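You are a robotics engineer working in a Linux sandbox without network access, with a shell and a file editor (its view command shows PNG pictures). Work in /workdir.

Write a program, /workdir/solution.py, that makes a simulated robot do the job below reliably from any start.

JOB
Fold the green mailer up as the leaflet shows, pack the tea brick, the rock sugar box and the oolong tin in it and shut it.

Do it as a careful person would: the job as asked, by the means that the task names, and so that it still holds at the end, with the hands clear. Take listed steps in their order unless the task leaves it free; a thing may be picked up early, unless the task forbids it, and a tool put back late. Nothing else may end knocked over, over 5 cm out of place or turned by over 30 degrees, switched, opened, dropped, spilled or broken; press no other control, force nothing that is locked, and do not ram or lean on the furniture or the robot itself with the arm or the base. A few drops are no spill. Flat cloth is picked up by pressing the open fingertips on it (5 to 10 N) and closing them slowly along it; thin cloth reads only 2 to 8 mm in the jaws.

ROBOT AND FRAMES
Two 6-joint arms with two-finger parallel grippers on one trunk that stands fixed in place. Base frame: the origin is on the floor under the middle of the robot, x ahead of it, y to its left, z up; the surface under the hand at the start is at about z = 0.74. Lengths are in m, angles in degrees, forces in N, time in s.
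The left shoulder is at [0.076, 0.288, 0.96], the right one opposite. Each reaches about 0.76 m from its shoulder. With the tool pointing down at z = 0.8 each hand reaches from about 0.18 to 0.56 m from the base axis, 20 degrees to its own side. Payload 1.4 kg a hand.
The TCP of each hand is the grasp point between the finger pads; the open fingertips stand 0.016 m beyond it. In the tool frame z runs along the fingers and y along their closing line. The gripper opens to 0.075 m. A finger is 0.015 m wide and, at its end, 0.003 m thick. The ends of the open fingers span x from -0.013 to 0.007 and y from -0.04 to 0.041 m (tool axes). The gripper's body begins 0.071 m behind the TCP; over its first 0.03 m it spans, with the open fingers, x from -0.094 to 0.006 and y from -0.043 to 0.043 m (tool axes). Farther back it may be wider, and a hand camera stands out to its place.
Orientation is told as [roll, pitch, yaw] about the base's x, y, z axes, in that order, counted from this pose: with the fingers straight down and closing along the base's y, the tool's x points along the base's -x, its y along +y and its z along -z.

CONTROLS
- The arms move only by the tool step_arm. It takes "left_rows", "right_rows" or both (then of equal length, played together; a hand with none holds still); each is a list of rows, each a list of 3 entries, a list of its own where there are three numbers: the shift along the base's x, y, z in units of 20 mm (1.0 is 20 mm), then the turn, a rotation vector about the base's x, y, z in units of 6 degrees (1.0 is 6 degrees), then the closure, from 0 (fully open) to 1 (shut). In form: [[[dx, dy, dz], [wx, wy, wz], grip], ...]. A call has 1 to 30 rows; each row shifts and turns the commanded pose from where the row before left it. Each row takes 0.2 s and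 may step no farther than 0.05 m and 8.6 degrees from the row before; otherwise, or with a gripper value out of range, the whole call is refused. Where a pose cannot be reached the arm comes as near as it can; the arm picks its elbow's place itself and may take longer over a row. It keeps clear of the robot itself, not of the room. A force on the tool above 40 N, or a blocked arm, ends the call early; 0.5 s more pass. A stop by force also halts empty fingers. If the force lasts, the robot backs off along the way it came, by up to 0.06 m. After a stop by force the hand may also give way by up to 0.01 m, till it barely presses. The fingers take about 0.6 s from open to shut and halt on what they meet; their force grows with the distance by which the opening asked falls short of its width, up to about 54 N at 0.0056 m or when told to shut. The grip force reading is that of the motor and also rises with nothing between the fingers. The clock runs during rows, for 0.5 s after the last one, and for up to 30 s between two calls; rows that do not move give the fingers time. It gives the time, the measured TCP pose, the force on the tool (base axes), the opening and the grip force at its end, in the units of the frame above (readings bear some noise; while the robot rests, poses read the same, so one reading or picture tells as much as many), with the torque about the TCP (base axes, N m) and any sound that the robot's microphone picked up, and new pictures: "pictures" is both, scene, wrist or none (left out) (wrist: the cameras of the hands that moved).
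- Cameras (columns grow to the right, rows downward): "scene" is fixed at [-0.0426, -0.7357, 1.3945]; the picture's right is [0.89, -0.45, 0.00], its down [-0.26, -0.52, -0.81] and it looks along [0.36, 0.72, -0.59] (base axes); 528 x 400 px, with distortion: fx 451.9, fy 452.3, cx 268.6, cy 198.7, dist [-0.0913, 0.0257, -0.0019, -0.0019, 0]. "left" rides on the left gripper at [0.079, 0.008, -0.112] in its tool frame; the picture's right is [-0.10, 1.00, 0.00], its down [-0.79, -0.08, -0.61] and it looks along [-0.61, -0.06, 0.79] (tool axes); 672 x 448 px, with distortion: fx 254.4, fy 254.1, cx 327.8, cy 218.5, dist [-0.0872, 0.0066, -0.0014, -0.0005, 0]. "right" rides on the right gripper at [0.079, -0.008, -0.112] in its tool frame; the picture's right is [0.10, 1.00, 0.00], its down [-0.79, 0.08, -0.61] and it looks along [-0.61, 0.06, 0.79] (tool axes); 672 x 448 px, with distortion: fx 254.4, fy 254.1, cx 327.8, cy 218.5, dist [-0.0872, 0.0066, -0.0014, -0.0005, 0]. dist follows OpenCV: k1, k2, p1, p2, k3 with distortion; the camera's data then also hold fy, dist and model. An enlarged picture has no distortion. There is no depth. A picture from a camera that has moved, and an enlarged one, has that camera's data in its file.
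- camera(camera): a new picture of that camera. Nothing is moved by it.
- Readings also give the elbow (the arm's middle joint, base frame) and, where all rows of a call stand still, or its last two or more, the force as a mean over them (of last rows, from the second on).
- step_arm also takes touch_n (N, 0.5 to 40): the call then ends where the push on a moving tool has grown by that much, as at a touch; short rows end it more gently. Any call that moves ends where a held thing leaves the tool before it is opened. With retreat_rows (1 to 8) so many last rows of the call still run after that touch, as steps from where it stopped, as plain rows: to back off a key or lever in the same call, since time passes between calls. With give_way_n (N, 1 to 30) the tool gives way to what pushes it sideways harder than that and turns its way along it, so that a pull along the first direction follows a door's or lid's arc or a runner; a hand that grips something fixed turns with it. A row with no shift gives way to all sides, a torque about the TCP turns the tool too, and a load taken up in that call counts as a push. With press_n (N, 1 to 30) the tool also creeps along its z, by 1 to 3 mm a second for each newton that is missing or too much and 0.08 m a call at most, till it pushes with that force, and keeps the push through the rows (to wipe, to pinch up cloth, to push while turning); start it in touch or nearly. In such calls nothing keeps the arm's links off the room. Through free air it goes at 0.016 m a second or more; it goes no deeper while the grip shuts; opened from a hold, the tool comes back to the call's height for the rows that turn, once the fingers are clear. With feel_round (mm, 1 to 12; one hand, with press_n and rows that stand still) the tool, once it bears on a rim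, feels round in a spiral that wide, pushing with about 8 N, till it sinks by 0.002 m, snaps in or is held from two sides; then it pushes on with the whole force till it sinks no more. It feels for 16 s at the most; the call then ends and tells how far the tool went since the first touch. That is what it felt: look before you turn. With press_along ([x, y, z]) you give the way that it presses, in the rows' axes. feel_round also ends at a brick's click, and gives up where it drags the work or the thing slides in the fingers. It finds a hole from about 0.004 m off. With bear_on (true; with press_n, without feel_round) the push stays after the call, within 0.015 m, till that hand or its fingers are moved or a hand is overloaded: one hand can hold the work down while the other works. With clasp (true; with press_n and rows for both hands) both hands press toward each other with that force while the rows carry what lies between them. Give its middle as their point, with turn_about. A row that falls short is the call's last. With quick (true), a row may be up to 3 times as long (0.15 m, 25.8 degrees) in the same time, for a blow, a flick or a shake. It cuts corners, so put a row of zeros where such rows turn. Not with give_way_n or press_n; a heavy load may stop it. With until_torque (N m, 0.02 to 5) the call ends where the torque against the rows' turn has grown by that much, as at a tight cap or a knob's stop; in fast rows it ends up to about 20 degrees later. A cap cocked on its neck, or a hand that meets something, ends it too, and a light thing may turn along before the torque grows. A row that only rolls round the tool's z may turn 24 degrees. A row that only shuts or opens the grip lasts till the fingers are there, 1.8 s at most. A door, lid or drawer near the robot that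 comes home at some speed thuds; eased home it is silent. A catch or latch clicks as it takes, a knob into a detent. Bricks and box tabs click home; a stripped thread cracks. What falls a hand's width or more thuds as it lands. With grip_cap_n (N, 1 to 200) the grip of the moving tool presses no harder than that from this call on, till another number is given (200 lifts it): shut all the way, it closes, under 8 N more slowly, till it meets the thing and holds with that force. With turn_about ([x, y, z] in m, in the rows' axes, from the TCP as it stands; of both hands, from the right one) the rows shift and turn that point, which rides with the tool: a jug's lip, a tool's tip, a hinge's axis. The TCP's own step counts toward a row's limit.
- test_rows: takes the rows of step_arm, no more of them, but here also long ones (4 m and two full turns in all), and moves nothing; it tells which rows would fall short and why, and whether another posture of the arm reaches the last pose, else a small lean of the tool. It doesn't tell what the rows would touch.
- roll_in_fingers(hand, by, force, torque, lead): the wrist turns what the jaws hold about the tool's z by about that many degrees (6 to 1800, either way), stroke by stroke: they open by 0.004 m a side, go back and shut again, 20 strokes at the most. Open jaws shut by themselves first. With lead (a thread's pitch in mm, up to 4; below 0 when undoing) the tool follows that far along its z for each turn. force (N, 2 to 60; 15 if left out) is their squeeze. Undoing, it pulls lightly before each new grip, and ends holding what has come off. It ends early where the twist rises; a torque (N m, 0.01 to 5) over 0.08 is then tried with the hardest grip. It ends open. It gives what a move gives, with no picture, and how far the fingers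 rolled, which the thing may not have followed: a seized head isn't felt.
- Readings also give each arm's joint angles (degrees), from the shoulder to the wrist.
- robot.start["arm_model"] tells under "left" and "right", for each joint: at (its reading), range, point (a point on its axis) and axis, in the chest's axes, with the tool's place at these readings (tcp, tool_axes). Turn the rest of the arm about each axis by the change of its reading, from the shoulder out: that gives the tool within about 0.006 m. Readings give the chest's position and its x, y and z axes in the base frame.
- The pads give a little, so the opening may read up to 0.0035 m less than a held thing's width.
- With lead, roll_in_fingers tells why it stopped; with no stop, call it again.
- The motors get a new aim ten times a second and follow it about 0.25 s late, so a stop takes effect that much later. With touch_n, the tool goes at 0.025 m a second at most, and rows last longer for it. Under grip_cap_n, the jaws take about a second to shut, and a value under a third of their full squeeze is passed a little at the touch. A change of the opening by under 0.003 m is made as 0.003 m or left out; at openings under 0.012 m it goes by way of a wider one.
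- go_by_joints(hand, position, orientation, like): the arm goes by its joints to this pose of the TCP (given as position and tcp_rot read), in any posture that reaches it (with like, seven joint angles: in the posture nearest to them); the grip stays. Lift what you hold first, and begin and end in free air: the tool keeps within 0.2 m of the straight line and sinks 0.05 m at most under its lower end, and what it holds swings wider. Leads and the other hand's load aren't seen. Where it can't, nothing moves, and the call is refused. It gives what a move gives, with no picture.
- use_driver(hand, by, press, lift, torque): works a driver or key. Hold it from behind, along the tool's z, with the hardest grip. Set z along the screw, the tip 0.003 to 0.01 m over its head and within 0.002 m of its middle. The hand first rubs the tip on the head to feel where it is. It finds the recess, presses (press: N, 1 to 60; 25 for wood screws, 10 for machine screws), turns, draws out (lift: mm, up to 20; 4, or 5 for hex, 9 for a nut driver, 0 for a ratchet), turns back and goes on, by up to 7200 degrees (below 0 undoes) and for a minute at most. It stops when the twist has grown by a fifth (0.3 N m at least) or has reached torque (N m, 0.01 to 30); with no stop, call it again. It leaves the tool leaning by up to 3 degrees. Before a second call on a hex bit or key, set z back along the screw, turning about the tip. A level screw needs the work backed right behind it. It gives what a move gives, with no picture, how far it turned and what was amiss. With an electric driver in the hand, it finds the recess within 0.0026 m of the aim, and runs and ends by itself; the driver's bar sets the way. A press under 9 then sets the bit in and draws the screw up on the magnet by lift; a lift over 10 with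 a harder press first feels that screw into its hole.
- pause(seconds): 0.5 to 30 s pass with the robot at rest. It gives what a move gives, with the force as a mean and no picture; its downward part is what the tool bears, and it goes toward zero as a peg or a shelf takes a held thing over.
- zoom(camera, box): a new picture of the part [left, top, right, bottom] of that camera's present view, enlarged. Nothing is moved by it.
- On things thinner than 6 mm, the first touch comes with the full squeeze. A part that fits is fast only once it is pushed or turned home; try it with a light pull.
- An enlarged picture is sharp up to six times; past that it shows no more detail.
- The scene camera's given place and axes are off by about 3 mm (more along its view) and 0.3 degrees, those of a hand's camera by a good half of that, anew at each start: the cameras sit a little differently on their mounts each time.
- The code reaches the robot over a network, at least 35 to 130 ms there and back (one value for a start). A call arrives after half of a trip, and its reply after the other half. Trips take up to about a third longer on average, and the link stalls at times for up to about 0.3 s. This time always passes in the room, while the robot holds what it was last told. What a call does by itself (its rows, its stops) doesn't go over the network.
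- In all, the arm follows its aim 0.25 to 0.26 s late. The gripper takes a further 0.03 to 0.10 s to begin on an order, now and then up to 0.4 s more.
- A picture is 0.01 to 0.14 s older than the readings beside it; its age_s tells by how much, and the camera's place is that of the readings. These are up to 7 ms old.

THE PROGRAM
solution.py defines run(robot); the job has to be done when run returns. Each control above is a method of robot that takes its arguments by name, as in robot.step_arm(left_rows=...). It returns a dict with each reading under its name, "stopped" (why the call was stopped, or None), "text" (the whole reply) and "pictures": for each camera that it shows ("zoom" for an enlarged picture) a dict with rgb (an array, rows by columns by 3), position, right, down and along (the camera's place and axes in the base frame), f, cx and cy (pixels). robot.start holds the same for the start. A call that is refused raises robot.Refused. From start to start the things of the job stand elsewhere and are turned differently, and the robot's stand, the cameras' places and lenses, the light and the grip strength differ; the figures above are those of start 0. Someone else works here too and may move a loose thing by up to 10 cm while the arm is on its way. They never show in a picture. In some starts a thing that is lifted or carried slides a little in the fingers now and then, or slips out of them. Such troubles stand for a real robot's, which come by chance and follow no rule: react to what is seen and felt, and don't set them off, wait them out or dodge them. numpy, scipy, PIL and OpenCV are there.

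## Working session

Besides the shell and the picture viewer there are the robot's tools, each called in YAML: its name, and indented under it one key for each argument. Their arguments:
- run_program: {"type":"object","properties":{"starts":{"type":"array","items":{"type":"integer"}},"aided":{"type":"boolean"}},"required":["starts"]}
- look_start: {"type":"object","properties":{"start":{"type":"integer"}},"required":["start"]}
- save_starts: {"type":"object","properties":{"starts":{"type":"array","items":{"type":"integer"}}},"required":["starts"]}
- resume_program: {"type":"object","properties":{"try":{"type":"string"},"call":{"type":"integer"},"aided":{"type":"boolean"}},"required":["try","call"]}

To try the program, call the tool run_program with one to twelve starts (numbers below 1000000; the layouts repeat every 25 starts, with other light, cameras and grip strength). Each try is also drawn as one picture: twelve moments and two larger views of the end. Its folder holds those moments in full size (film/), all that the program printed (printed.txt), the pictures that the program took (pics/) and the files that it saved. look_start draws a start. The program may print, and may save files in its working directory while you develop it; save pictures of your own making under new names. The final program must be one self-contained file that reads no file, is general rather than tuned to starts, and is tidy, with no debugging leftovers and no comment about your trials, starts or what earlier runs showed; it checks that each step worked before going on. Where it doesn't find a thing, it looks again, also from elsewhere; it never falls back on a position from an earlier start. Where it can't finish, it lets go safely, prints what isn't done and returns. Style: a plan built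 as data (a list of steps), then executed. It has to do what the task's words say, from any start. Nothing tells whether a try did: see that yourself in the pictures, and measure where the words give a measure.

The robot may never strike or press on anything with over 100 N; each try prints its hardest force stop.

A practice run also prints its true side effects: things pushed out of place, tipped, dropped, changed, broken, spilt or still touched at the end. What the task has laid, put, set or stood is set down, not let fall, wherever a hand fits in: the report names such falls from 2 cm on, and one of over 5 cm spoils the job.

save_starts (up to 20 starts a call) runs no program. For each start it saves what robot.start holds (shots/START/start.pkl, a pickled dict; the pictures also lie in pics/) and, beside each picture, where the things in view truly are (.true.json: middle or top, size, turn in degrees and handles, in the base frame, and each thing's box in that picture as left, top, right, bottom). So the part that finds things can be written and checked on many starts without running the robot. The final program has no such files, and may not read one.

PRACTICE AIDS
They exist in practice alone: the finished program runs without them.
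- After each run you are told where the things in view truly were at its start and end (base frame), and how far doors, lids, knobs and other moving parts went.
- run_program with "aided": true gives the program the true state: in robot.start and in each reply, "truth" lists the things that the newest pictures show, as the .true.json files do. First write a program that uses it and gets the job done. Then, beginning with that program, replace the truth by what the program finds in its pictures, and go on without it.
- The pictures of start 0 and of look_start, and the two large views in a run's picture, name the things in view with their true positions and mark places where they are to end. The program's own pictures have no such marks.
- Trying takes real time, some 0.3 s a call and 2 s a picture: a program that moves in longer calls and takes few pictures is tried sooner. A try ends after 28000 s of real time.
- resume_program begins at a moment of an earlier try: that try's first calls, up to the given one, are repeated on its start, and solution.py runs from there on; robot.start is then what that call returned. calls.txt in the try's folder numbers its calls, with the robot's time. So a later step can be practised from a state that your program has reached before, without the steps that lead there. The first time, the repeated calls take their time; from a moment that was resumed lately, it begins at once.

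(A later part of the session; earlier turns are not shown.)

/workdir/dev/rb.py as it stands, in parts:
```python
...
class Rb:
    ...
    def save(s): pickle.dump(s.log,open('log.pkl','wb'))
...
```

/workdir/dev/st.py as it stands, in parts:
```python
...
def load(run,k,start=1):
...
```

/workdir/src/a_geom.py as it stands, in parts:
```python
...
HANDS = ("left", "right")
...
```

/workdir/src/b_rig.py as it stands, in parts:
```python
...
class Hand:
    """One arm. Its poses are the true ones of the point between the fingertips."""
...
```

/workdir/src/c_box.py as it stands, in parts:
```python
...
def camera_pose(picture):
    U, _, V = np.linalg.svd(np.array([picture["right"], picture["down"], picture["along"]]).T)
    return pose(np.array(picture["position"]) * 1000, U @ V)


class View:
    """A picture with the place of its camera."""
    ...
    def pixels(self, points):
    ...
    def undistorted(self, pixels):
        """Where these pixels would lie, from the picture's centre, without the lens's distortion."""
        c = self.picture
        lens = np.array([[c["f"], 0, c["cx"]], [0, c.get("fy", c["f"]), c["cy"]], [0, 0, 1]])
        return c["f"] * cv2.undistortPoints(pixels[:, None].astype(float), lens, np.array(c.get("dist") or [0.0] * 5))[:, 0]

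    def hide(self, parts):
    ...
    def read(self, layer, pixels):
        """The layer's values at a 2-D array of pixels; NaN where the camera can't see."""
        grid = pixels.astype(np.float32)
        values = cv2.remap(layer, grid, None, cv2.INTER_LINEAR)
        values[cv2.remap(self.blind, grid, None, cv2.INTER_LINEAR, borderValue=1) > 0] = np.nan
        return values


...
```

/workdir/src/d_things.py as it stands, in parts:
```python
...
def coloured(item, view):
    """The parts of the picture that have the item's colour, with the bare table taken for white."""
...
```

```bash
cd /workdir && cat src/h_sides.py src/j_close.py src/z_plan.py
```

```text
# ---------------------------------------------------------------- ears and side walls

FACING = pose([430, 0, TABLE], rz(-90))
CARD_GRIP = 25


def front_wall_grip(mailer, x, heel, lean):
    """Jaws over the top of the front wall at x, their heel toward this end of it and raised by lean."""
    frame = mailer.frames()[INDEX["front"]]
    along, down = -heel * frame[:3, 0], frame[:3, 1]
    return pose(apply(frame, [x, -94, CARD / 2]), np.array([along, np.cross(down, along), down]).T @ ry(-lean))


def take_front_wall(job, hand, tip):
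    rig, up = job.rig, -job.mailer.frames()[INDEX["front"]][:3, 1]
    rig.travel(hand, pose(48 * up) @ tip, closure(32))
    rig.settle(hand)
    rig.move({hand: tip}, pace=15)
    rig.set_grip(hand, SHUT, CARD_GRIP)
    if not 0.4 < hand.opening < 7:
        leave_front_wall(job, hand)
        raise Trouble("the front wall isn't in the jaws")


def leave_front_wall(job, hand):
    job.rig.set_grip(hand, closure(26))
    job.rig.move({hand: pose([0, 0, 55]) @ hand.aim}, may_stop=True)


def face_robot(job, attempt):
    """Turn and shift the box by its front wall, taking a new hold where the wrist can't turn on."""
    rig = job.rig
    for _ in range(5):
        now = job.mailer.level()
        distance, angle = gap(now, FACING)
        if distance < 12 and angle < 4:
            return
        motions = [blend(now, FACING, share) @ inverse(now) for share in np.linspace(0, 1, 13)]
        choices = []
        for hand, heel, lean in product(rig.hands, (1, -1), (10, 30)):
            tip = front_wall_grip(job.mailer, -26 * heel, heel, lean)
            rooms = np.minimum.accumulate([min(hand.room(m @ tip), hand.room(pose([0, 0, 55]) @ m @ tip)) for m in motions])
            if tip[1, 3] * hand.side > -45:
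                choices.append(((rooms > 4).sum(), rooms[0], hand, tip))
        count, _, hand, tip = max(choices, key=lambda choice: choice[:2])
        if count < 2:
            raise Trouble("neither hand reaches the front wall")
        job.stand_back(rig.other(hand))
        take_front_wall(job, hand, tip)
        rig.move({hand: [pose([0, 0, 1]) @ motion @ tip for motion in motions[:count]]}, pace=15, rest=1, may_stop=True)
        leave_front_wall(job, hand)
        job.mailer.pose = motions[count - 1] @ job.mailer.pose
        job.believe(job.mailer)
        job.stand_back()
        job.look(unsure={"front": (65, 100)}, shift=12)
    raise Trouble("the box doesn't come to face the robot")


def hold_base(job, crease, inside, roll):
    """The helper holds the base down, this far from the crease."""
    holder = crease.way([-12, inside, 1], -roll, -24)
    job.stand_back(crease.hand)
    hold_down(job.rig, crease.helper, holder, 18)


def leave_base(job, crease):
    helper = crease.helper
    job.rig.move({helper: [helper.aim, pose([-10, 0, 70]) @ helper.aim]})


def fold_ear(job, attempt, side, end):
    """Push the ear round, well past square, so that it springs back to lie along the side."""
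    rig, name, peak = job.rig, f"{side} {end} ear", 150
    for _ in range(3):
        rest = job.mailer[name]
        if rest > 74:
            return
        crease, trial = Crease(job, f"{side} wall"), copy.deepcopy(job.mailer)
        hand = crease.hand

        def pushed(angle, share=1, radius=42):
            trial[name] = angle
            frame = trial.frames()[INDEX[name]]
            point = apply(frame, [-(96 + radius) * SIDE[side], 88 if end == "back" else -88, -5])
            force = share * 0.28 * crease_moment(angle, rest) / 42 * frame[:3, 2]
            pitch = np.interp(angle, [40, 150], [-10, -22]) if end == "back" else 0
            return crease.way(crease.local(point), 48, pitch, 90, push=force @ crease.axes)

        hold_base(job, crease, 108, 15)
        rig.travel(hand, pushed(rest - 12, radius=85).tip, SHUT)
        rig.settle(hand)
        rig.move({hand: [pushed(rest - 16, radius=62)] + [pushed(angle) for angle in span(rest - 18, peak, 9)]}, pace=14, rest=2)
        tell('peak'); snap(f'ear{SPY.n}', 170, (0, 0, 60))
        rig.move({hand: [pushed(angle, 0.4) for angle in span(peak, 70, 12)]}, pace=20)
        rig.move({hand: hand.aim @ pose([0, 0, -60])})
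        leave_base(job, crease)
        job.mailer[name] = 0.6 * peak - 10
        job.believe(job.mailer)
        job.stand_back()
        job.look(unsure={name: (rest - 10, 105), end: (60, 100)})
        peak = min(peak + (84 - job.mailer[name]) / 0.6, 185)
    raise Trouble(f"the {name} doesn't stay in")


def behind_wing(job, side, angle, out=116):
    """Fingertips behind this wing of the lid, with the back wall at this angle."""
    crease, trial = Crease(job, f"{side} wall"), copy.deepcopy(job.mailer)
    trial["back"] = angle
    return crease.way(crease.local(apply(trial.frames()[INDEX["lid"]], [-out * SIDE[side], 185, -4])), 62, 0, 90)


CHAIN_ALONG = -30


def on_chain(total):
    """Where a fingertip touches the inner wall when the side's three creases are folded by this much in all."""
    def along(angle):
        return np.array([0, -cos(angle), sin(angle)])

    outer, slope = min(0.75 * total, 90), max(total, 52)
    edge = [CHAIN_ALONG, 0, CARD / 2] + 58.6 * along(outer) + 6.4 * along((outer + total) / 2) + 61.3 * along(total)
    return edge - 22 * along(slope) - 2.5 * inward(slope)


def chain_force(total):
    """Past level, friction lets the fingertip push straight down; the jaws do the rest between them."""
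    outer = min(0.75 * total, 90)
    force = 0.6 * max(crease_moment(outer, 0) / 100, crease_moment((total - outer) / 2, 0) / 38)
    return force * inward(min(total, 180)) * np.interp(total, [215, 245], [1, 0])


def seat_tabs(rig, crease):
    """Squeeze the doubled wall low down, then lean the jaws inward: that draws the tabs down into their slots."""
    hand, clicks = crease.hand, rig.clicks

    def astride(opening, height, roll=0, press=0):
        return crease.way([CHAIN_ALONG, opening / 2 - 1 + 1.2 * roll, height], roll, -15, push=(0, 0, -press),
                          grip=closure(opening) if opening > 9 else SHUT)

    rig.move({hand: astride(38, 6, press=6)}, pace=6, rest=2)
    for squeeze, hold in ((30, 14), (45, 18), (55, 22)):
        rig.move({hand: astride(9, 6)}, pace=3, rest=3, grip_cap_n=squeeze)
        tell('shut %.1f' % hand.opening)
        if hand.opening < 12:
            rig.move({hand: hand.way}, rest=1, grip_cap_n=hold)
            rig.move({hand: [astride(9, 3, -roll, 13) for roll in span(0, 20, 3)]}, rest=2, may_stop=True)
            tell('rolled %.1f %s' % (hand.opening, crease.local(hand.tip[:3, 3])))
        rig.move({hand: [hand.way._replace(grip=closure(30)), astride(30, 3, -8, 6), astride(30, 6)]}, pace=4, rest=1)
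        if rig.clicks > clicks:
            return True
    return False


def roll_side(job, attempt, side):
    """Raise the outer wall and roll the inner wall over the ears, till its tabs click home."""
    rig, crease = job.rig, Crease(job, f"{side} wall")
    hand, helper = crease.hand, crease.helper

    def rolled(total, opening=0):
        return crease.way(on_chain(total), np.interp(total, [60, 125, 190], [48, 22, 0]), -15, push=chain_force(total),
                          grip=closure(opening), finger=opening / 2)

    def straddled(start, end):
        return [rolled(total, on_chain(total)[1] + np.interp(total, [125, 205, 225], [30, 24, 3])) for total in span(start, end, 6)]

    rig.travel(hand, crease.way([CHAIN_ALONG, -150, 30], 48, -15).tip, SHUT)
    hold = front_wall_grip(job.mailer, 26 * SIDE[side], -SIDE[side], 40)
    take_front_wall(job, helper, hold)
    job.mailer["front"] = 89
    held = front_wall_grip(job.mailer, 26 * SIDE[side], -SIDE[side], 40)
    rig.move({helper: Way(pose([0, 0, 42]) @ hold, (0, 0, 0.5))}, pace=15)
    under = rolled(12).tip
    rig.move({hand: [pose(crease.axes @ [0, -25, 2]) @ under, under]}, pace=12, rest=1)
    tell('under')
    rig.move({helper: [hold, Way(held, (0, 0, -12))]}, pace=10, rest=1)
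    rig.move({hand: [rolled(total) for total in span(12, 125, 7)] + [rolled(125, opening) for opening in span(0, 54, 9)]
              + straddled(125, 180)}, pace=16)
    tell('180')
    rig.move({helper: held})
    leave_front_wall(job, helper)
    start = max(job.mailer["back"] - 24, 48)
    rig.travel(helper, behind_wing(job, helper.name, start, 160).tip, SHUT)
    rig.move({helper: [behind_wing(job, helper.name, angle) for angle in span(start, 93, 8)]}, pace=16, rest=1)
    job.mailer["back"] = 90
    rig.move({hand: straddled(180, 205)}, pace=16, rest=2)
    tell('205 %.1f %s' % (hand.opening, (hand.tip - hand.aim)[:3, 3]))
    rig.move({hand: straddled(205, 230)}, pace=8, rest=1)
    tell('230 %.1f' % hand.opening)
    rig.move({helper: [behind_wing(job, helper.name, 80), behind_wing(job, helper.name, 80, 170)]})
    seated = seat_tabs(rig, crease)
    rig.move({hand: pose([0, 0, 75]) @ hand.aim})
    tell('up')
    for name in ("wall", "top", "inner"):
        job.mailer[f"{side} {name}"] = 90
    job.believe(job.mailer)
    job.stand_back()
    job.look(unsure={"front": (65, 100), "back": (55, 100)}, shift=12)


def press_side(job, attempt, side):
    """Press on the inner corner of the side wall's ridge, so that its tabs sit deep."""
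    rig, crease = job.rig, Crease(job, f"{side} wall")
    hand, ridge = crease.hand, crease.way([-10, 6, 62], -6, -10, 90).tip
    rig.travel(hand, pose([0, 0, 15]) @ ridge, closure(40))
    rig.settle(hand)
    rig.move({hand: [ridge, Way(ridge, (0, 0, -18))]}, pace=6, rest=2)
    let_up(rig, hand)
    job.stand_back(hand)


# ---------------------------------------------------------------- shutting the lid

WINGS = [f"{side} wing" for side in HANDS]
LID_HINGE, FLAP_HINGE = 116.6, 231.6


def wing_grip(mailer, side):
    """Jaws over the wing's upper corner, leaning outward so that their heel clears the lid."""
    frame = mailer.frame(f"{side} wing")
    out, up = -SIDE[side] * frame[:3, 0], frame[:3, 1]
    axes = np.array([out, np.cross(-up, out), -up]).T @ ry(-44)
    return pose(apply(frame, [-SIDE[side] * 107, LID_HINGE + 82, CARD / 2]), axes)


def tuck_wings(job, attempt):
    """Turn both wings in, and tip the lid forward by them till they stand between the side walls."""
    rig, mailer = job.rig, job.mailer

    def gripped(hand, wing, lid):
        trial = mailer.folded({f"{hand.name} wing": wing, "lid": lid})
        return Way(wing_grip(trial, hand.name), (0, 0, -min(4, 125 / (82 * sin(max(lid, 0)) + 19))))

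    for hand in rig.hands:
        rig.travel(hand, wing_grip(mailer, hand.name) @ pose([0, 0, -55]), closure(32))
    rig.settle(*rig.hands)
    rig.move({hand: wing_grip(mailer, hand.name) for hand in rig.hands}, pace=15)
    rig.move({hand: hand.way._replace(grip=SHUT) for hand in rig.hands}, rest=3, grip_cap_n=CARD_GRIP)
    tell('gripped %s' % [h.opening for h in rig.hands])
    rig.move({hand: [gripped(hand, wing, mailer["lid"]) for wing in np.linspace(mailer[f"{hand.name} wing"], 98, 20)]
              for hand in rig.hands}, rest=2)
    tell('turned'); snap('turned')
    rig.move({hand: [gripped(hand, np.interp(lid, [20, 36], [98, 95]), lid) for lid in span(mailer["lid"], 36, 3)]
              for hand in rig.hands}, rest=2)
    tell('carried'); snap('carried')
    job.believe(mailer.folded({"lid": 36, **dict.fromkeys(WINGS, 92)}))
    hand, helper, axes = rig.right, rig.left, job.mailer.frame("lid")[:3, :3]

    def leave_wing(hand):
        rig.move({hand: Way(hand.aim, grip=closure(20))}, rest=1)
        clear = pose(axes @ [0, 32, 14]) @ hand.aim
        rig.move({hand: [clear, pose([0, 75 * hand.side, 0]) @ clear]}, pace=15)

    def carried(lid):
        return Way(flap_grip(job.mailer.folded({"lid": lid})), (0, 0, -2.5))

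    def pressed(lid):
        return on_lid(job, helper, lid, 75, np.interp(lid, [56, 62], [0, 1]) * np.array([-1.5 * cos(lid), 0, -5]))

    rig.move({helper: Way(helper.aim, (0, 0, -4))})
    leave_wing(hand)
    tell('one left')
    rig.travel(hand, carried(36).tip @ pose([0, 0, -50]), closure(36))
    rig.settle(hand)
    rig.move({hand: carried(36).tip}, pace=15)
    rig.set_grip(hand, SHUT, CARD_GRIP)
    rig.move({hand: carried(36)})
    tell('taken over %.1f' % hand.opening); snap('over')
    leave_wing(helper)
    tell('both left %s' % (hand.tip - hand.aim)[:3, 3])
    job.stand_back(helper)
    rig.move({hand: [carried(lid) for lid in span(36, 59, 4)]}, pace=12, rest=2)
    tell('61 %s' % (hand.tip - hand.aim)[:3, 3]); snap('left')
    job.believe(job.mailer.folded({"lid": 59}))
    rig.travel(helper, pressed(48).tip, SHUT)
    rig.move({helper: [pressed(56), pressed(61)]}, pace=8, rest=1)
    rig.move({hand: Way(hand.aim, grip=closure(30))}, rest=1)
    rig.move({hand: hand.aim @ pose([0, 0, -50])}, pace=15)
    tell('flap left')
    job.stand_back(hand)
    rig.move({helper: [pressed(lid) for lid in span(61, 89, 5)]}, pace=12, rest=2)
    tell('lid down'); snap('liddown')
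    rig.move({helper: [helper.aim] + [on_lid(job, helper, lid, 75) for lid in span(80, 30, 10)]}, pace=12, rest=2)
    tell('lid free')
    job.believe(job.mailer.folded({"lid": 50}))
    job.stand_back()
    job.look(unsure={"lid": (25, 90), **dict.fromkeys(WINGS, (50, 92))}, shift=10)


def flap_grip(mailer):
    """Jaws over the straight flap's right corner."""
    frame = mailer.frame("flap")
    along, down = -frame[:3, 0], -frame[:3, 1]
    return pose(apply(frame, [52, FLAP_HINGE + 26, CARD / 2]), np.array([along, np.cross(down, along), down]).T @ ry(48))


def lid_point(mailer, hand, lid, out, aside):
    return apply(mailer.folded({"lid": lid}).frame("lid"), [-hand.side * aside, LID_HINGE + out, -2 * cos(lid)])


def on_lid(job, hand, lid, out, push=(0, 0, 0), aside=25, roll=25, pitch=6):
    """Shut fingertips on the lid's top, this far out from its hinge."""
    crease = Crease(job, f"{hand.name} wall")
    return crease.way(crease.local(lid_point(job.mailer, hand, lid, out, aside)), roll, pitch, 90, push=push)


FLAP_ASIDE, FLAP_EDGE = 26, 284.3


def bend_flap(job, attempt):
    """Hold the lid down and fold its flap over the front wall."""
    rig, crease = job.rig, Crease(job, "right wall")
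    hand, helper, start, rest = crease.hand, crease.helper, job.mailer["lid"], job.mailer["flap"]

    def pushed(flap, share=1, lid=None):
        frame = job.mailer.folded({"lid": lid or np.interp(flap, [30, 50, 72], [88, 86, 82]), "flap": flap}).frame("flap")
        point = apply(frame, [FLAP_ASIDE, FLAP_HINGE + 40, -2.5 * sin(flap)])
        force = share * (crease_moment(flap, rest) + max(0, 3 * (flap - 40))) / 40 * frame[:3, 2]
        return crease.way(crease.local(point), 15, np.interp(flap, [0, 70], [-10, -30]), 90, push=force @ crease.axes)

    def held(lid, weight, brace=0):
        return on_lid(job, helper, lid, 35, (-brace, 0, -weight))

    rig.travel(helper, held(start - 25, 0).tip, SHUT)
    rig.move({helper: [held(start, 0), held(88, 14)]}, pace=8, rest=1)
    tell('held')
    rig.travel(hand, pushed(rest - 10, lid=start).tip, SHUT)
    ways = [pushed(flap) for flap in span(rest - 10, 68, 6)]
    rig.move({hand: ways, helper: [held(88, 14, 0.5 * way.push[0]) for way in ways]}, pace=8, rest=2)
    tell('peak %s' % (hand.tip - hand.aim)[:3, 3]); snap('anvil')
    rig.move({hand: [pushed(flap, 0.3) for flap in span(68, 0, 10)] + [pushed(0, lid=55)], helper: held(88, 14)}, pace=12)
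    rig.move({helper: [held(88, 0), held(50, 0), pose([0, 0, 30]) @ held(50, 0).tip]}, pace=10)
    job.believe(job.mailer.folded({"lid": 68, "flap": 30}))
    job.stand_back()
    job.look(unsure={"lid": (45, 90), "flap": (0, 60)}, shift=8)


def tuck_flap(job, attempt):
    """Push the flap's edge in over the front wall, and shut the lid with the fingertips as a shoehorn."""
    rig, crease, mailer = job.rig, Crease(job, "right wall"), job.mailer
    hand, helper, rest = crease.hand, crease.helper, mailer["flap"]
    behind, hinge = Crease(job, "left wall"), apply(mailer.frame("lid"), [FLAP_ASIDE, LID_HINGE, 0])

    def edge(lid, flap):
        return apply(mailer.folded({"lid": lid, "flap": flap}).frame("flap"), [FLAP_ASIDE, FLAP_EDGE, 0])

    def horn(point, force=0, press=0):
        along = (hinge - point) / np.linalg.norm(hinge - point)
        return crease.way(crease.local(point) - [2.5, 0, 9], 25, -14, 90, push=force * along @ crease.axes - [0, 0, press])

    def stop(force=0, off=(0, 0, 0)):
        point = behind.local(apply(mailer.level(), [FLAP_ASIDE, 63.5, 48])) + off
        return behind.way(point, 55, 12, 90, push=(-force, 0, 0))

    rig.travel(helper, stop(off=(12, 0, 8)).tip, SHUT)
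    rig.settle(helper)
    first, last = edge(mailer["lid"], rest), edge(55, 114)
    rig.travel(hand, pose([-22, 0, 0]) @ horn(first).tip, SHUT)
    rig.settle(hand)
    rig.move({hand: horn(first), helper: stop()}, pace=8)
    tell('touch'); snap('touch')
    flaps = span(rest, 114, 5)
    lids = np.interp(flaps, [rest, 100, 114], [mailer["lid"], 56, 55])
    forces = [crease_moment(flap, rest) / np.interp(flap, [0, 30, 60, 90], [5, 19, 35, 48]) for flap in flaps]
    for part in (slice(0, 7), slice(7, None)):
        rig.move({hand: [horn(edge(lid, flap), force) for lid, flap, force in zip(lids[part], flaps[part], forces[part])],
                  helper: [stop(0.9 * force) for force in forces[part]]}, pace=8)
        tell('push %s %s' % ((hand.tip - hand.aim)[:3, 3], (helper.tip - helper.aim)[:3, 3]))
    rig.move({hand: horn(last, 8), helper: stop(7)}, rest=2)
    tell('stop %s %s' % ((hand.tip - hand.aim)[:3, 3], (helper.tip - helper.aim)[:3, 3])); snap('past')
    low = np.array([*last[:2], TABLE + 62])
    rig.move({hand: horn(low, 8, 3)}, pace=4, rest=2)
    tell('hook %s %s' % ((hand.tip - hand.aim)[:3, 3], (helper.tip - helper.aim)[:3, 3]))
    rig.move({hand: horn(low, 0, 1), helper: [stop(), stop(off=(12, 0, 8))]}, pace=4, rest=1)
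    tell('relaxed %s' % (hand.tip - hand.aim)[:3, 3]); snap('in')

    def pressed(lid, force=0):
        return on_lid(job, helper, lid, 58, (-0.3 * force * cos(lid), 0, -force), 55, 33, 10)

    job.believe(mailer.folded({"lid": 55, "flap": 110}))
    rig.travel(helper, pressed(35).tip)
    rig.move({helper: [pressed(54), pressed(62, 8), pressed(72, 10)]}, pace=6, rest=2)
    tell('pressed %s %s' % ((hand.tip - hand.aim)[:3, 3], (helper.tip - helper.aim)[:3, 3])); snap('pressed')
    rig.move({hand: [hand.aim, hand.aim @ pose([0, 0, -14]), pose([-50, 0, 30]) @ hand.aim]}, pace=6)
    tell('out')
    rig.move({helper: [pressed(90, 16)]}, pace=6, rest=2)
    tell('shut')
    let_up(rig, helper)
    job.believe(mailer.folded({"lid": 90, "flap": 90}))
    job.stand_back()
    snap('end')
    job.look(unsure={"lid": (50, 92)}, shift=10)


# ---------------------------------------------------------------- the plan

Step = namedtuple("Step", "what action settings", defaults=({},))
TRIES = 3

# roll, pitch and yaw of the tool, the camera's distance, and how far beyond the blank's middle it looks
FIRST_LOOKS = [(5, -15, 0, 380, 0), (10, 12, 0, 260, -60), (48, 0, 0, 340, -20), (-12, -20, -35, 290, 50),
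               (25, 0, 65, 290, 0), (30, -10, -70, 280, 0)]

SECOND_LOOKS = [(50, -12, 0, 220, -40), (55, 0, 0, 300, 40), (20, -12, 0, 200, 20), (-25, -15, 0, 240, -60),
                (0, -32, 0, 260, 80), (0, 5, 0, 210, -60), (15, -15, 80, 240, 0), (15, -5, -80, 240, 0)]

PLAN = [
    Step("find the flat mailer", find_blank),
    Step("gauge the arms", gauge_arms, dict(postures=FIRST_LOOKS)),
    Step("lay the blank straight", lay_blank),
    Step("gauge the arms at the work spot", gauge_arms, dict(postures=SECOND_LOOKS)),
    Step("start the front crease", pinch_front),
    Step("start the back crease", tilt_base),
    Step("stand the back wall up", stand_wall, dict(wall="back", peak=147, least=72)),
    Step("stand the front wall up", stand_wall, dict(wall="front", peak=155, least=83)),
    Step("turn the front to the robot", face_robot),
    *[Step(f"fold the {side} {end} ear in", fold_ear, dict(side=side, end=end)) for side in HANDS for end in ("back", "front")],
    Step("square the back wall", lambda job, attempt: None),
    *[Step(f"roll the {side} side wall over", roll_side, dict(side=side)) for side in HANDS[::-1]],
    Step("press the side walls home", press_side, dict(side="right")),
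    Step("set the box straight", face_robot),
    Step("tuck the lid's wings in", tuck_wings),
    Step("bend the flap", bend_flap),
    Step("tuck the flap in", tuck_flap),
]


def perform(job, step):
    for attempt in range(TRIES):
        try:
            step.action(job, attempt, **step.settings)
            return True
        except Trouble as trouble:
            print(f"{step.what}: {trouble}")
    return False


def run(robot):
    job = Job(robot)
    for k, step in enumerate(PLAN):
        if not perform(job, step):
            print("Not done:", "; ".join(later.what for later in PLAN[k:]))
            return
```

```bash
cd /workdir && cat dev/hooks.py dev/build.py dev/items.py dev/mock.py dev/st.py dev/clr.py dev/mont.py
```

```text
# ================================================================ DEV HOOKS
import pickle, base64, time, traceback
from PIL import Image
np.set_printoptions(precision=1, suppress=True, linewidth=200)
TN = {'front': 'front wall', 'back': 'back wall', 'lid': 'lid', 'flap': 'tuck flap'}
for _s in ('left', 'right'):
    TN.update({_s + ' front ear': _s + ' front ear', _s + ' back ear': _s + ' back ear', _s + ' wall': _s + ' outer wall',
               _s + ' top': _s + ' wall top', _s + ' inner': _s + ' inner wall', _s + ' wing': _s + ' lid wing'})
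SHORT = {n: ''.join(w[0] for w in n.split()).upper() if ' ' in n else n[:2] for n in TN}
for _s in 'lr': SHORT[('left' if _s == 'l' else 'right') + ' wing'] = _s.upper() + 'G'


class Spy:
    def __init__(s, robot, n):
        s.r, s.n, s.start, s.Refused, s.T, s.fresh = robot, n, robot.start, robot.Refused, {}, set()
        s.take(robot.start)

    def take(s, rep):
        s.last = rep
        t = rep.get('truth') or []
        t = t['things'] if isinstance(t, dict) else t
        s.fresh = {x['name'].replace('green mailer ', '') for x in t}
        s.T.update({x['name'].replace('green mailer ', ''): x for x in t})

    def __getattr__(s, name):
        def call(**kw):
            s.n += 1
            rep = getattr(s.r, name)(**kw)
            s.take(rep)
            x = [f'{k}: {v}' for k, v in rep.items() if ('reach' in k or k == 'stopped') and v]
            x += [l for l in rep.get('text', '').split('\n') if any(w in l for w in ('click', 'sound', 'heard', 'thud', 'crack'))]
            if x: print(f'  #{s.n}', *[y[:110] for y in x])
            return rep
        return call


def angs(m): return ' '.join(f'{SHORT[n]}={m[n]:.0f}' for n in TN if abs(m[n]) > .9)
def where(m): return f'@{m.pose[0,3]:.1f},{m.pose[1,3]:.1f},{m.yaw:.1f}'


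def true_mailer():
    T = SPY.T
    m = copy.deepcopy(JOB.mailer)
    if 'green mailer' in T:
        g = T['green mailer']
        m.pose = pose([g['centre'][0] * 1e3, g['centre'][1] * 1e3, TABLE], rz(g['yaw']))
        m.tilt = g['tilt']
    for n, t in TN.items():
        if t in T: m[n] = T[t]['now']
    return m


def tell(tag=''):
    if 'green mailer' in SPY.T:
        m = true_mailer()
        stale = [SHORT[n] for n, t in TN.items() if t not in SPY.fresh]
        print(f'#{SPY.n} {tag} T{where(m)} t{m.tilt} {angs(m)}', ('~' + ','.join(stale)) if 0 < len(stale) < 7 else '~' * bool(stale))
    else:
        print(f'#{SPY.n} {tag}')


def snap(name, half=170, at=(0, 0, 30)):
    sc = SPY.camera(camera='scene')['pictures']['scene'] if 'scene' not in CAMS else CAMS['scene']
    CAMS['scene'] = sc
    v = View(sc, camera_pose(sc), (1, 1)); p = apply(JOB.mailer.level(), at); u = v.pixels(p)
    h = half * sc['f'] / np.linalg.norm(p - v.pose[:3, 3])
    r = SPY.zoom(camera='scene', box=[int(max(0, u[0] - h)), int(max(0, u[1] - h * .75)), int(min(528, u[0] + h)), int(min(400, u[1] + h * .75))])
    Image.fromarray(np.clip(r['pictures']['zoom']['rgb'] * 1.3, 0, 255).astype(np.uint8)).save(name + '.png')


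def wsnap(hand, name, box=(148, 20, 508, 260)):
    r = SPY.zoom(camera=hand.name, box=list(box))
    Image.fromarray(np.clip(r['pictures']['zoom']['rgb'] * 1.3, 0, 255).astype(np.uint8)).save(name + '.png')


CAMS = {}
TRIES = 1
USE_TRUTH = False
_look, _solve = Job.look, solve_arms


def solve_arms(rounds):
    r = _solve(rounds); print('arms', *[v[0] for v in r[0].values()], 'misfit %.2f' % r[2], len(rounds[-1][1])); return r


def dev_look(self, *a, **k):
    if 'MOCK' in globals():
        for n, (lo, hi) in (k.get('unsure') or {}).items(): self.mailer[n] = (lo + hi) / 2 if not lo <= self.mailer[n] <= hi or self.mailer[n] == 0 else self.mailer[n]
        for n in ('front', 'back'):
            if self.mailer[n] > 70: self.mailer[n] = 88
        return self.believe(self.mailer)
    before = copy.deepcopy(self.mailer)
    log = []
    view = self.rig.view
    self.rig.view = lambda *b, **c: log.append(view(*b, **c)) or log[-1]
    try:
        fit = _look(self, *a, **k)
    except Trouble:
        if not USE_TRUTH: raise
        fit = None; print('LOOK FAILED')
    finally:
        del self.rig.view
        t = true_mailer() if 'green mailer' in SPY.T else None
        pickle.dump(dict(before=vars(before), args=(k.get('unsure'), k.get('shift', 4)), truth=t and vars(t), views=[(v.picture, v.pose, v.doubt, v.blind > 0) for v in log]), open(f'look{SPY.n}.pkl', 'wb'))
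    if t and fit:
        m = fit.mailer
        bad = ' '.join(f'{SHORT[n]}:{m[n]:.0f}/{t[n]:.0f}' for n in TN if abs(m[n] - t[n]) > 3 or n in (k.get('unsure') or {}))
        print(f'#{SPY.n} look s{fit.support} m{fit.misfit:.2f} d', (m.pose - t.pose)[:2, 3], '%.1f' % wrap(m.yaw - t.yaw), bad)
    if USE_TRUTH:
        if fit and np.linalg.norm((fit.mailer.pose - t.pose)[:2, 3]) < 20: t.pose = fit.mailer.pose
        self.believe(t)
    return fit


Job.look = dev_look


def freeze(job, k):
    d = {key: v for key, v in vars(job).items() if key not in ('rig', 'mailer', 'rounds')}
    return dict(k=k, n=SPY.n, job=d, mailer=vars(job.mailer), hands=[dict(vars(h), way=tuple(h.way)) for h in job.rig.hands],
                rounds=[(b, [tuple(s) for s in ss]) for b, ss in job.rounds], T=SPY.T)


def run(robot):
    global SPY, JOB
    st = pickle.loads(base64.b64decode(RESUME)) if RESUME else None
    SPY = Spy(robot, st['n'] if st else 0)
    if st:
        fake = dict(position=[0, 0, 0], right=[1, 0, 0], down=[0, 1, 0], along=[0, 0, 1])
        SPY.start = dict(SPY.pause(seconds=0.5), pictures=dict(left=fake, right=fake))
    JOB = job = Job(SPY)
    first = 0
    if st:
        first = st['k']; vars(job).update(st['job']); vars(job.mailer).update(st['mailer'])
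        for h, d in zip(job.rig.hands, st['hands']): vars(h).update(d, way=Way(*d['way']))
        job.rounds = [(b, [Sighting(*s) for s in ss]) for b, ss in st['rounds']]
        SPY.T = st['T'] | SPY.T
        job.believe(job.mailer)
    if 'patch' in globals(): patch(job)
    for k, step in list(enumerate(PLAN))[first:LAST]:
        t0 = time.process_time()
        try:
            ok = perform(job, step)
        except Exception:
            print(traceback.format_exc()[-700:]); ok = False
        tell(f'[{k}] {step.what} ({time.process_time() - t0:.0f}s) {where(job.mailer)} {angs(job.mailer)} |')
        if not ok:
            print('FAILED at', k, step.what); break
        pickle.dump(freeze(job, k + 1), open(f'st{k + 1}.pkl', 'wb'))
"""build.py [-f] [-r RUN STEP] [-l LAST] [extra.py]  -> solution.py"""
import sys,glob,pickle,base64
a=sys.argv[1:];s=''.join(open(f).read() for f in sorted(glob.glob('/workdir/src/*.py')))
if '-f' not in a:
    res=None;last=None
    if '-r' in a:
        i=a.index('-r');d=glob.glob(f'/workdir/runs/{a[i+1]}*')[0];b=open(f'{d}/st{a[i+2]}.pkl','rb').read()
        res=base64.b64encode(b).decode();print('try',d.split('/')[-1],'call',pickle.loads(b)['n'])
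    if '-l' in a: last=int(a[a.index('-l')+1])
    s+=open('/workdir/dev/hooks.py').read()+f'\nRESUME={res!r}\nLAST={last}\n'
    for f in a:
        if f.endswith('.py'): s+=open(f).read()
compile(s,'solution.py','exec');open('/workdir/solution.py','w').write(s)
import json,glob,pickle,numpy as np,cv2,time
G={}
exec(''.join(open(f).read() for f in sorted(glob.glob('/workdir/src/[a-d]*.py'))),G); globals().update(G)
far=Mailer(pose([5000,0,740]));E={};t0=time.time()
for k in range(25):
    st=pickle.load(open(f'/workdir/shots/{k}/start.pkl','rb')); H=[Hand(h,st) for h in HANDS]
    T={c:{x['name']:x for x in json.load(open(f'/workdir/shots/{k}/pics/000_{c}.true.json'))['things']} for c in ('scene','left','right')}
    A={n:x for t in T.values() for n,x in t.items()}
    for c in T:
        p=st['pictures'][c]; v=View(p,camera_pose(p),(1,1))
        for h in H: v.hide(h.parts()[:5] if h.name==c else h.parts())
        for it in ITEMS:
            s=spot_item(it,v,far); t=A[it.name]; seen='box' in T[c].get(it.name,{})
            if s is None:
                if seen:
                    b=T[c][it.name]['box']; cx,cy=(b[0]+b[2])//2,(b[1]+b[3])//2
                    ins=b[0]>0 and b[1]>0 and b[2]<v.blind.shape[1] and b[3]<v.blind.shape[0]
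                    if ins and v.blind[b[1]:b[3],b[0]:b[2]].mean()<0.1: print('miss',k,c,it.name,b)
                continue
            d=np.linalg.norm(s.place[:2,3]-np.array(t['centre'][:2])*1e3); a=abs(wrap(heading(s.place[:,0])-t['yaw'],180))*(it is not TIN)
            E.setdefault((c=='scene',it.name),[]).append((d,a))
            if d>(12 if c=='scene' else 60) or a>15: print('bad',k,c,it.name,round(d),round(a),s.support)
for k,v in E.items(): print(k,len(v),np.round(np.percentile(v,[50,90,100],axis=0).T,1).tolist())
print(time.time()-t0)
"""mock.py K : run solution.py on a perfect kinematic robot with drawn pictures (no physics)."""
import sys,pickle,os,json,glob,numpy as np
from scipy.spatial.transform import Rotation as Rot
import runpy
NS=runpy.run_path('/workdir/solution.py');globals().update({k:v for k,v in NS.items() if not k.startswith('__')});run.__globals__['MOCK']=True
class Mock:
    class Refused(Exception): pass
    def __init__(s,k):
        s.start=pickle.load(open(f'/workdir/shots/{k}/start.pkl','rb'));s.H={h:Hand(h,s.start) for h in HANDS}
        s.T={h:s.H[h].reading for h in HANDS};s.g={h:0 for h in HANDS};s.rows=0;s.pics=0
        s.things={x['name']:x for f in glob.glob(f'/workdir/shots/{k}/pics/*.true.json') for x in json.load(open(f))['things']}
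        if RESUME:
            for h,d in zip(HANDS,pickle.loads(base64.b64decode(RESUME))['hands']): s.T[h]=d['command'];s.g[h]=d['way'][2]
    def rep(s):
        r={'stopped':None,'text':''}
        for h in HANDS:
            r[h+'_position']=s.T[h][:3,3]/1e3;r[h+'_tcp_rot']=Rot.from_matrix(s.T[h][:3,:3]@DOWN).as_euler('xyz',degrees=True)
            r[h+'_gripper_width']=max(.075*(1-s.g[h]),.002);r[h+'_ft_force']=np.zeros(3)
        return r
    def step_arm(s,**k):
        for i in range(30):
            for h in HANDS:
                R=k.get(h+'_rows',[])
                if i<len(R):
                    d,w,s.g[h]=R[i];s.rows+=1
                    if np.linalg.norm(d)>2.5 or np.linalg.norm(w)*6>8.6: print('ROW TOO LONG',h,i,R[i])
                    s.T[h]=pose(s.T[h][:3,3]+20*np.array(d),turn(6*np.array(w))@s.T[h][:3,:3])
                    if joints_for(h,s.T[h])[1]<-1: print('LIMIT',h,joints_for(h,s.T[h]))
            d=np.linalg.norm(apply(s.T['left'],[-44,0,-120])-apply(s.T['right'],[-44,0,-120]))
            if CHECK and i<len(k.get('left_rows',k.get('right_rows'))): s.check()
            if d<135 and i<len(k.get('left_rows',k.get('right_rows'))): print('CLOSE %.0f'%d,end=' ')
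        return s.rep()
    def camera(s,camera):
        s.pics+=1;c=dict(s.start['pictures'][camera])
        if camera!='scene':
            W=s.T[camera]@s.H[camera].eye;c.update(position=W[:3,3]/1e3,right=W[:3,0],down=W[:3,1],along=W[:3,2])
        if DRAW:
            g=s.things['green mailer'];m=Mailer(pose([g['centre'][0]*1e3,g['centre'][1]*1e3,TABLE],rz(g['yaw'])))
            v=View(c,camera_pose(c),(1,1));im=np.full(c['rgb'].shape,170,np.uint8)
            for p,F in zip(PANELS,m.frames()):
                o=np.array([(*q[:2],CARD) for q in p.outline]);o=np.vstack([np.linspace(a,b,8) for a,b in zip(o,np.roll(o,-1,0))])
                cv2.fillPoly(im,[np.round(v.pixels(apply(F,o))*8).astype(np.int32)],(40,100,60),cv2.LINE_AA,3)
            c['rgb']=im
        return {'pictures':{camera:c}}
    def zoom(s,**k): return {'pictures':{'zoom':s.start['pictures']['scene']}}
    def __getattr__(s,n): return lambda **k:s.rep()
CHECK=False
DRAW=not RESUME;MOCK=True
os.chdir('/tmp')
for k in sys.argv[1:]:
    m=Mock(int(k));run(m);print('rows',m.rows,'pics',m.pics)
"""from st import * ; job=load(RUN,K): offline job with the saved state and a mock robot."""
import sys,pickle,glob,numpy as np,subprocess,runpy,os
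def load(run,k,start=1):
    subprocess.run(['python3','/workdir/dev/build.py','-r',run,str(k),'dev/t.py'],cwd='/workdir')
    a=sys.argv;sys.argv=['mock.py']
    M=runpy.run_path('/workdir/dev/mock.py');sys.argv=a
    G=M['run'].__globals__
    G['LAST']=0
    M['run'](M['Mock'](start))
    return G['JOB'],G
"""Signed clearance between gripper and card panels (dev)."""
import numpy as np
from scipy.spatial import ConvexHull
class Clear:
    def __init__(s,G):
        s.G=G;g=np.mgrid[-224:225:2.5,-117:285:2.5].reshape(2,-1).T;k=G['panel_at'](g)
        s.flat,s.k=g[k>=0],k[k>=0];s.cache={}
    def card(s,m):
        F=m.frames()[s.k];return np.einsum('nij,nj->ni',F[:,:3,:2],s.flat)+F[:,:3,2]*1.35+F[:,:3,3]
    def parts(s,opening):
        G=s.G;o=round(opening)
        if o not in s.cache:
            P=[j for p in G['FINGER'] for j in G['jaws'](p,o)]+G['PALM'];s.cache[o]=(P,[np.unique(np.round(ConvexHull(p).equations,5),axis=0) for p in P])
        return s.cache[o]
    def __call__(s,m,tip,opening=0,skip=(),pts=None):
        G=s.G;P,E=s.parts(opening);p=G['apply'](G['inverse'](tip),s.card(m) if pts is None else pts)
        d=np.array([(p@e[:,:3].T+e[:,3]).max(1) for e in E])-1.35
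        out={}
        for i,pn in enumerate(G['PANELS']):
            if pn.name not in skip:
                dd=d[:,s.k==i];j=dd.min(1).argmin();out[pn.name]=(dd[j].min(),'ffFFPMC'[j])
        if 'table' not in skip: out['table']=(min(G['apply'](tip,q)[:,2].min() for q in P[2:])-740,'t')
        return out
    def show(s,o,lim=8): return ' '.join(f'{n}:{v:.0f}{c}' for n,(v,c) in sorted(o.items(),key=lambda x:x[1][0]) if v<lim)
    def pair(s,a,oa,b,ob):
        G=s.G;Pa,_=s.parts(oa);_,Eb=s.parts(ob)
        p=G['apply'](G['inverse'](b)@a,np.vstack([G['filled'](q) for q in Pa]))
        return min((p@e[:,:3].T+e[:,3]).max(1).min() for e in Eb), np.linalg.norm(G['apply'](a,[-43,0,-136])-G['apply'](b,[-43,0,-136]))
import sys
from PIL import Image
def mont(files,out='/workdir/view/a.png',cols=3,scale=1):
    ims=[Image.open(f).convert('RGB') for f in files]
    ims=[i.resize((int(i.width*scale),int(i.height*scale)),Image.LANCZOS) for i in ims]
    w=max(i.width for i in ims);h=max(i.height for i in ims)
    W=Image.new('RGB',(w*min(cols,len(ims)),h*((len(ims)+cols-1)//cols)))
    for k,i in enumerate(ims): W.paste(i,(w*(k%cols),h*(k//cols)))
    W.save(out)
if __name__=='__main__':
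    mont(sys.argv[3:],cols=int(sys.argv[1]),scale=float(sys.argv[2]))
```

```bash
cd /workdir && python3 - <<'E'
import re
s=open('src/c_box.py').read()
s=s.replace('''        return c["f"] * cv2.undistortPoints(pixels[:, None].astype(float), lens, np.array(c.get("dist") or [0.0] * 5))[:, 0]
''','''        dist = None if c.get("dist") is None else np.array(c["dist"], float)
        return c["f"] * cv2.undistortPoints(pixels[:, None].astype(float), lens, dist)[:, 0]
''')
open('src/c_box.py','w').write(s)
E
python3 dev/items.py
```

```text
miss 0 left tea brick [43, 79, 115, 150]
miss 0 left rock sugar box [8, 178, 66, 218]
miss 1 left oolong tin [475, 132, 516, 169]
miss 2 left tea brick [156, 257, 184, 280]
bad 2 left rock sugar box 79 3 42
miss 3 left tea brick [89, 115, 142, 172]
miss 3 right oolong tin [620, 154, 661, 190]
miss 4 right oolong tin [524, 230, 558, 257]
miss 5 left tea brick [23, 82, 94, 154]
miss 5 left rock sugar box [86, 204, 128, 243]
miss 5 right oolong tin [623, 107, 668, 150]
miss 6 right rock sugar box [177, 157, 231, 208]
bad 7 left rock sugar box 63 0 39
miss 8 left tea brick [138, 216, 182, 252]
miss 9 right oolong tin [572, 196, 607, 225]
miss 10 right oolong tin [507, 230, 536, 252]
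miss 11 left tea brick [22, 165, 72, 211]
miss 11 left rock sugar box [67, 165, 121, 201]
bad 12 left rock sugar box 62 2 46
miss 12 left oolong tin [478, 110, 526, 155]
miss 14 left tea brick [16, 168, 63, 215]
miss 14 right oolong tin [619, 183, 649, 210]
miss 16 left tea brick [10, 115, 73, 156]
miss 16 left rock sugar box [112, 246, 151, 277]
miss 17 left tea brick [56, 126, 113, 175]
miss 17 left rock sugar box [95, 195, 142, 231]
miss 17 right oolong tin [629, 179, 661, 207]
bad 18 right oolong tin 74 0 32
miss 19 left tea brick [30, 171, 87, 207]
miss 19 left rock sugar box [47, 216, 88, 253]
miss 19 right oolong tin [603, 139, 648, 180]
miss 20 left rock sugar box [2, 144, 51, 196]
miss 20 right oolong tin [601, 96, 651, 143]
miss 21 left rock sugar box [149, 255, 184, 283]
miss 22 left rock sugar box [44, 186, 96, 230]
miss 23 left tea brick [125, 236, 168, 268]
bad 24 scene tea brick 17 1 44
miss 24 left rock sugar box [28, 157, 84, 189]
miss 24 right oolong tin [547, 176, 582, 207]
(True, 'tea brick') 22 [[5.2, 9.9, 16.6], [0.9, 2.0, 3.0]]
(True, 'rock sugar box') 21 [[5.8, 9.8, 11.1], [0.7, 2.2, 10.2]]
(False, 'tea brick') 30 [[12.2, 42.6, 58.3], [1.9, 4.6, 6.9]]
(False, 'rock sugar box') 26 [[13.3, 60.6, 78.9], [2.1, 3.8, 7.4]]
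(False, 'oolong tin') 27 [[19.6, 37.2, 74.4], [0.0, 0.0, 0.0]]
(True, 'oolong tin') 8 [[6.1, 9.8, 10.0], [0.0, 0.0, 0.0]]
7.4063942432403564
```

```bash
cd /workdir && cat > /tmp/i2.py <<'E'
import json,glob,pickle,numpy as np,cv2,time
from PIL import Image
G={}
exec(''.join(open(f).read() for f in sorted(glob.glob('/workdir/src/[a-d]*.py'))),G); globals().update(G)
ims=[]
for k,c in [(6,'right'),(4,'right'),(2,'left'),(1,'left')]:
    st=pickle.load(open(f'/workdir/shots/{k}/start.pkl','rb')); H=[Hand(h,st) for h in HANDS]
    p=st['pictures'][c]; v=View(p,camera_pose(p),(1,1))
    im=p['rgb'].copy()
    for it,col in zip(ITEMS,[(255,0,0),(0,0,255),(0,255,255)]):
        cs=cv2.findContours(coloured(it,v), cv2.RETR_EXTERNAL, cv2.CHAIN_APPROX_NONE)[0]
        cv2.drawContours(im,cs,-1,col,1)
    ims.append(im)
Image.fromarray(np.vstack([np.hstack(ims[:2]),np.hstack(ims[2:])])).save('/workdir/view/a.png')
E
python3 /tmp/i2.py
```

```text
(no output)
```

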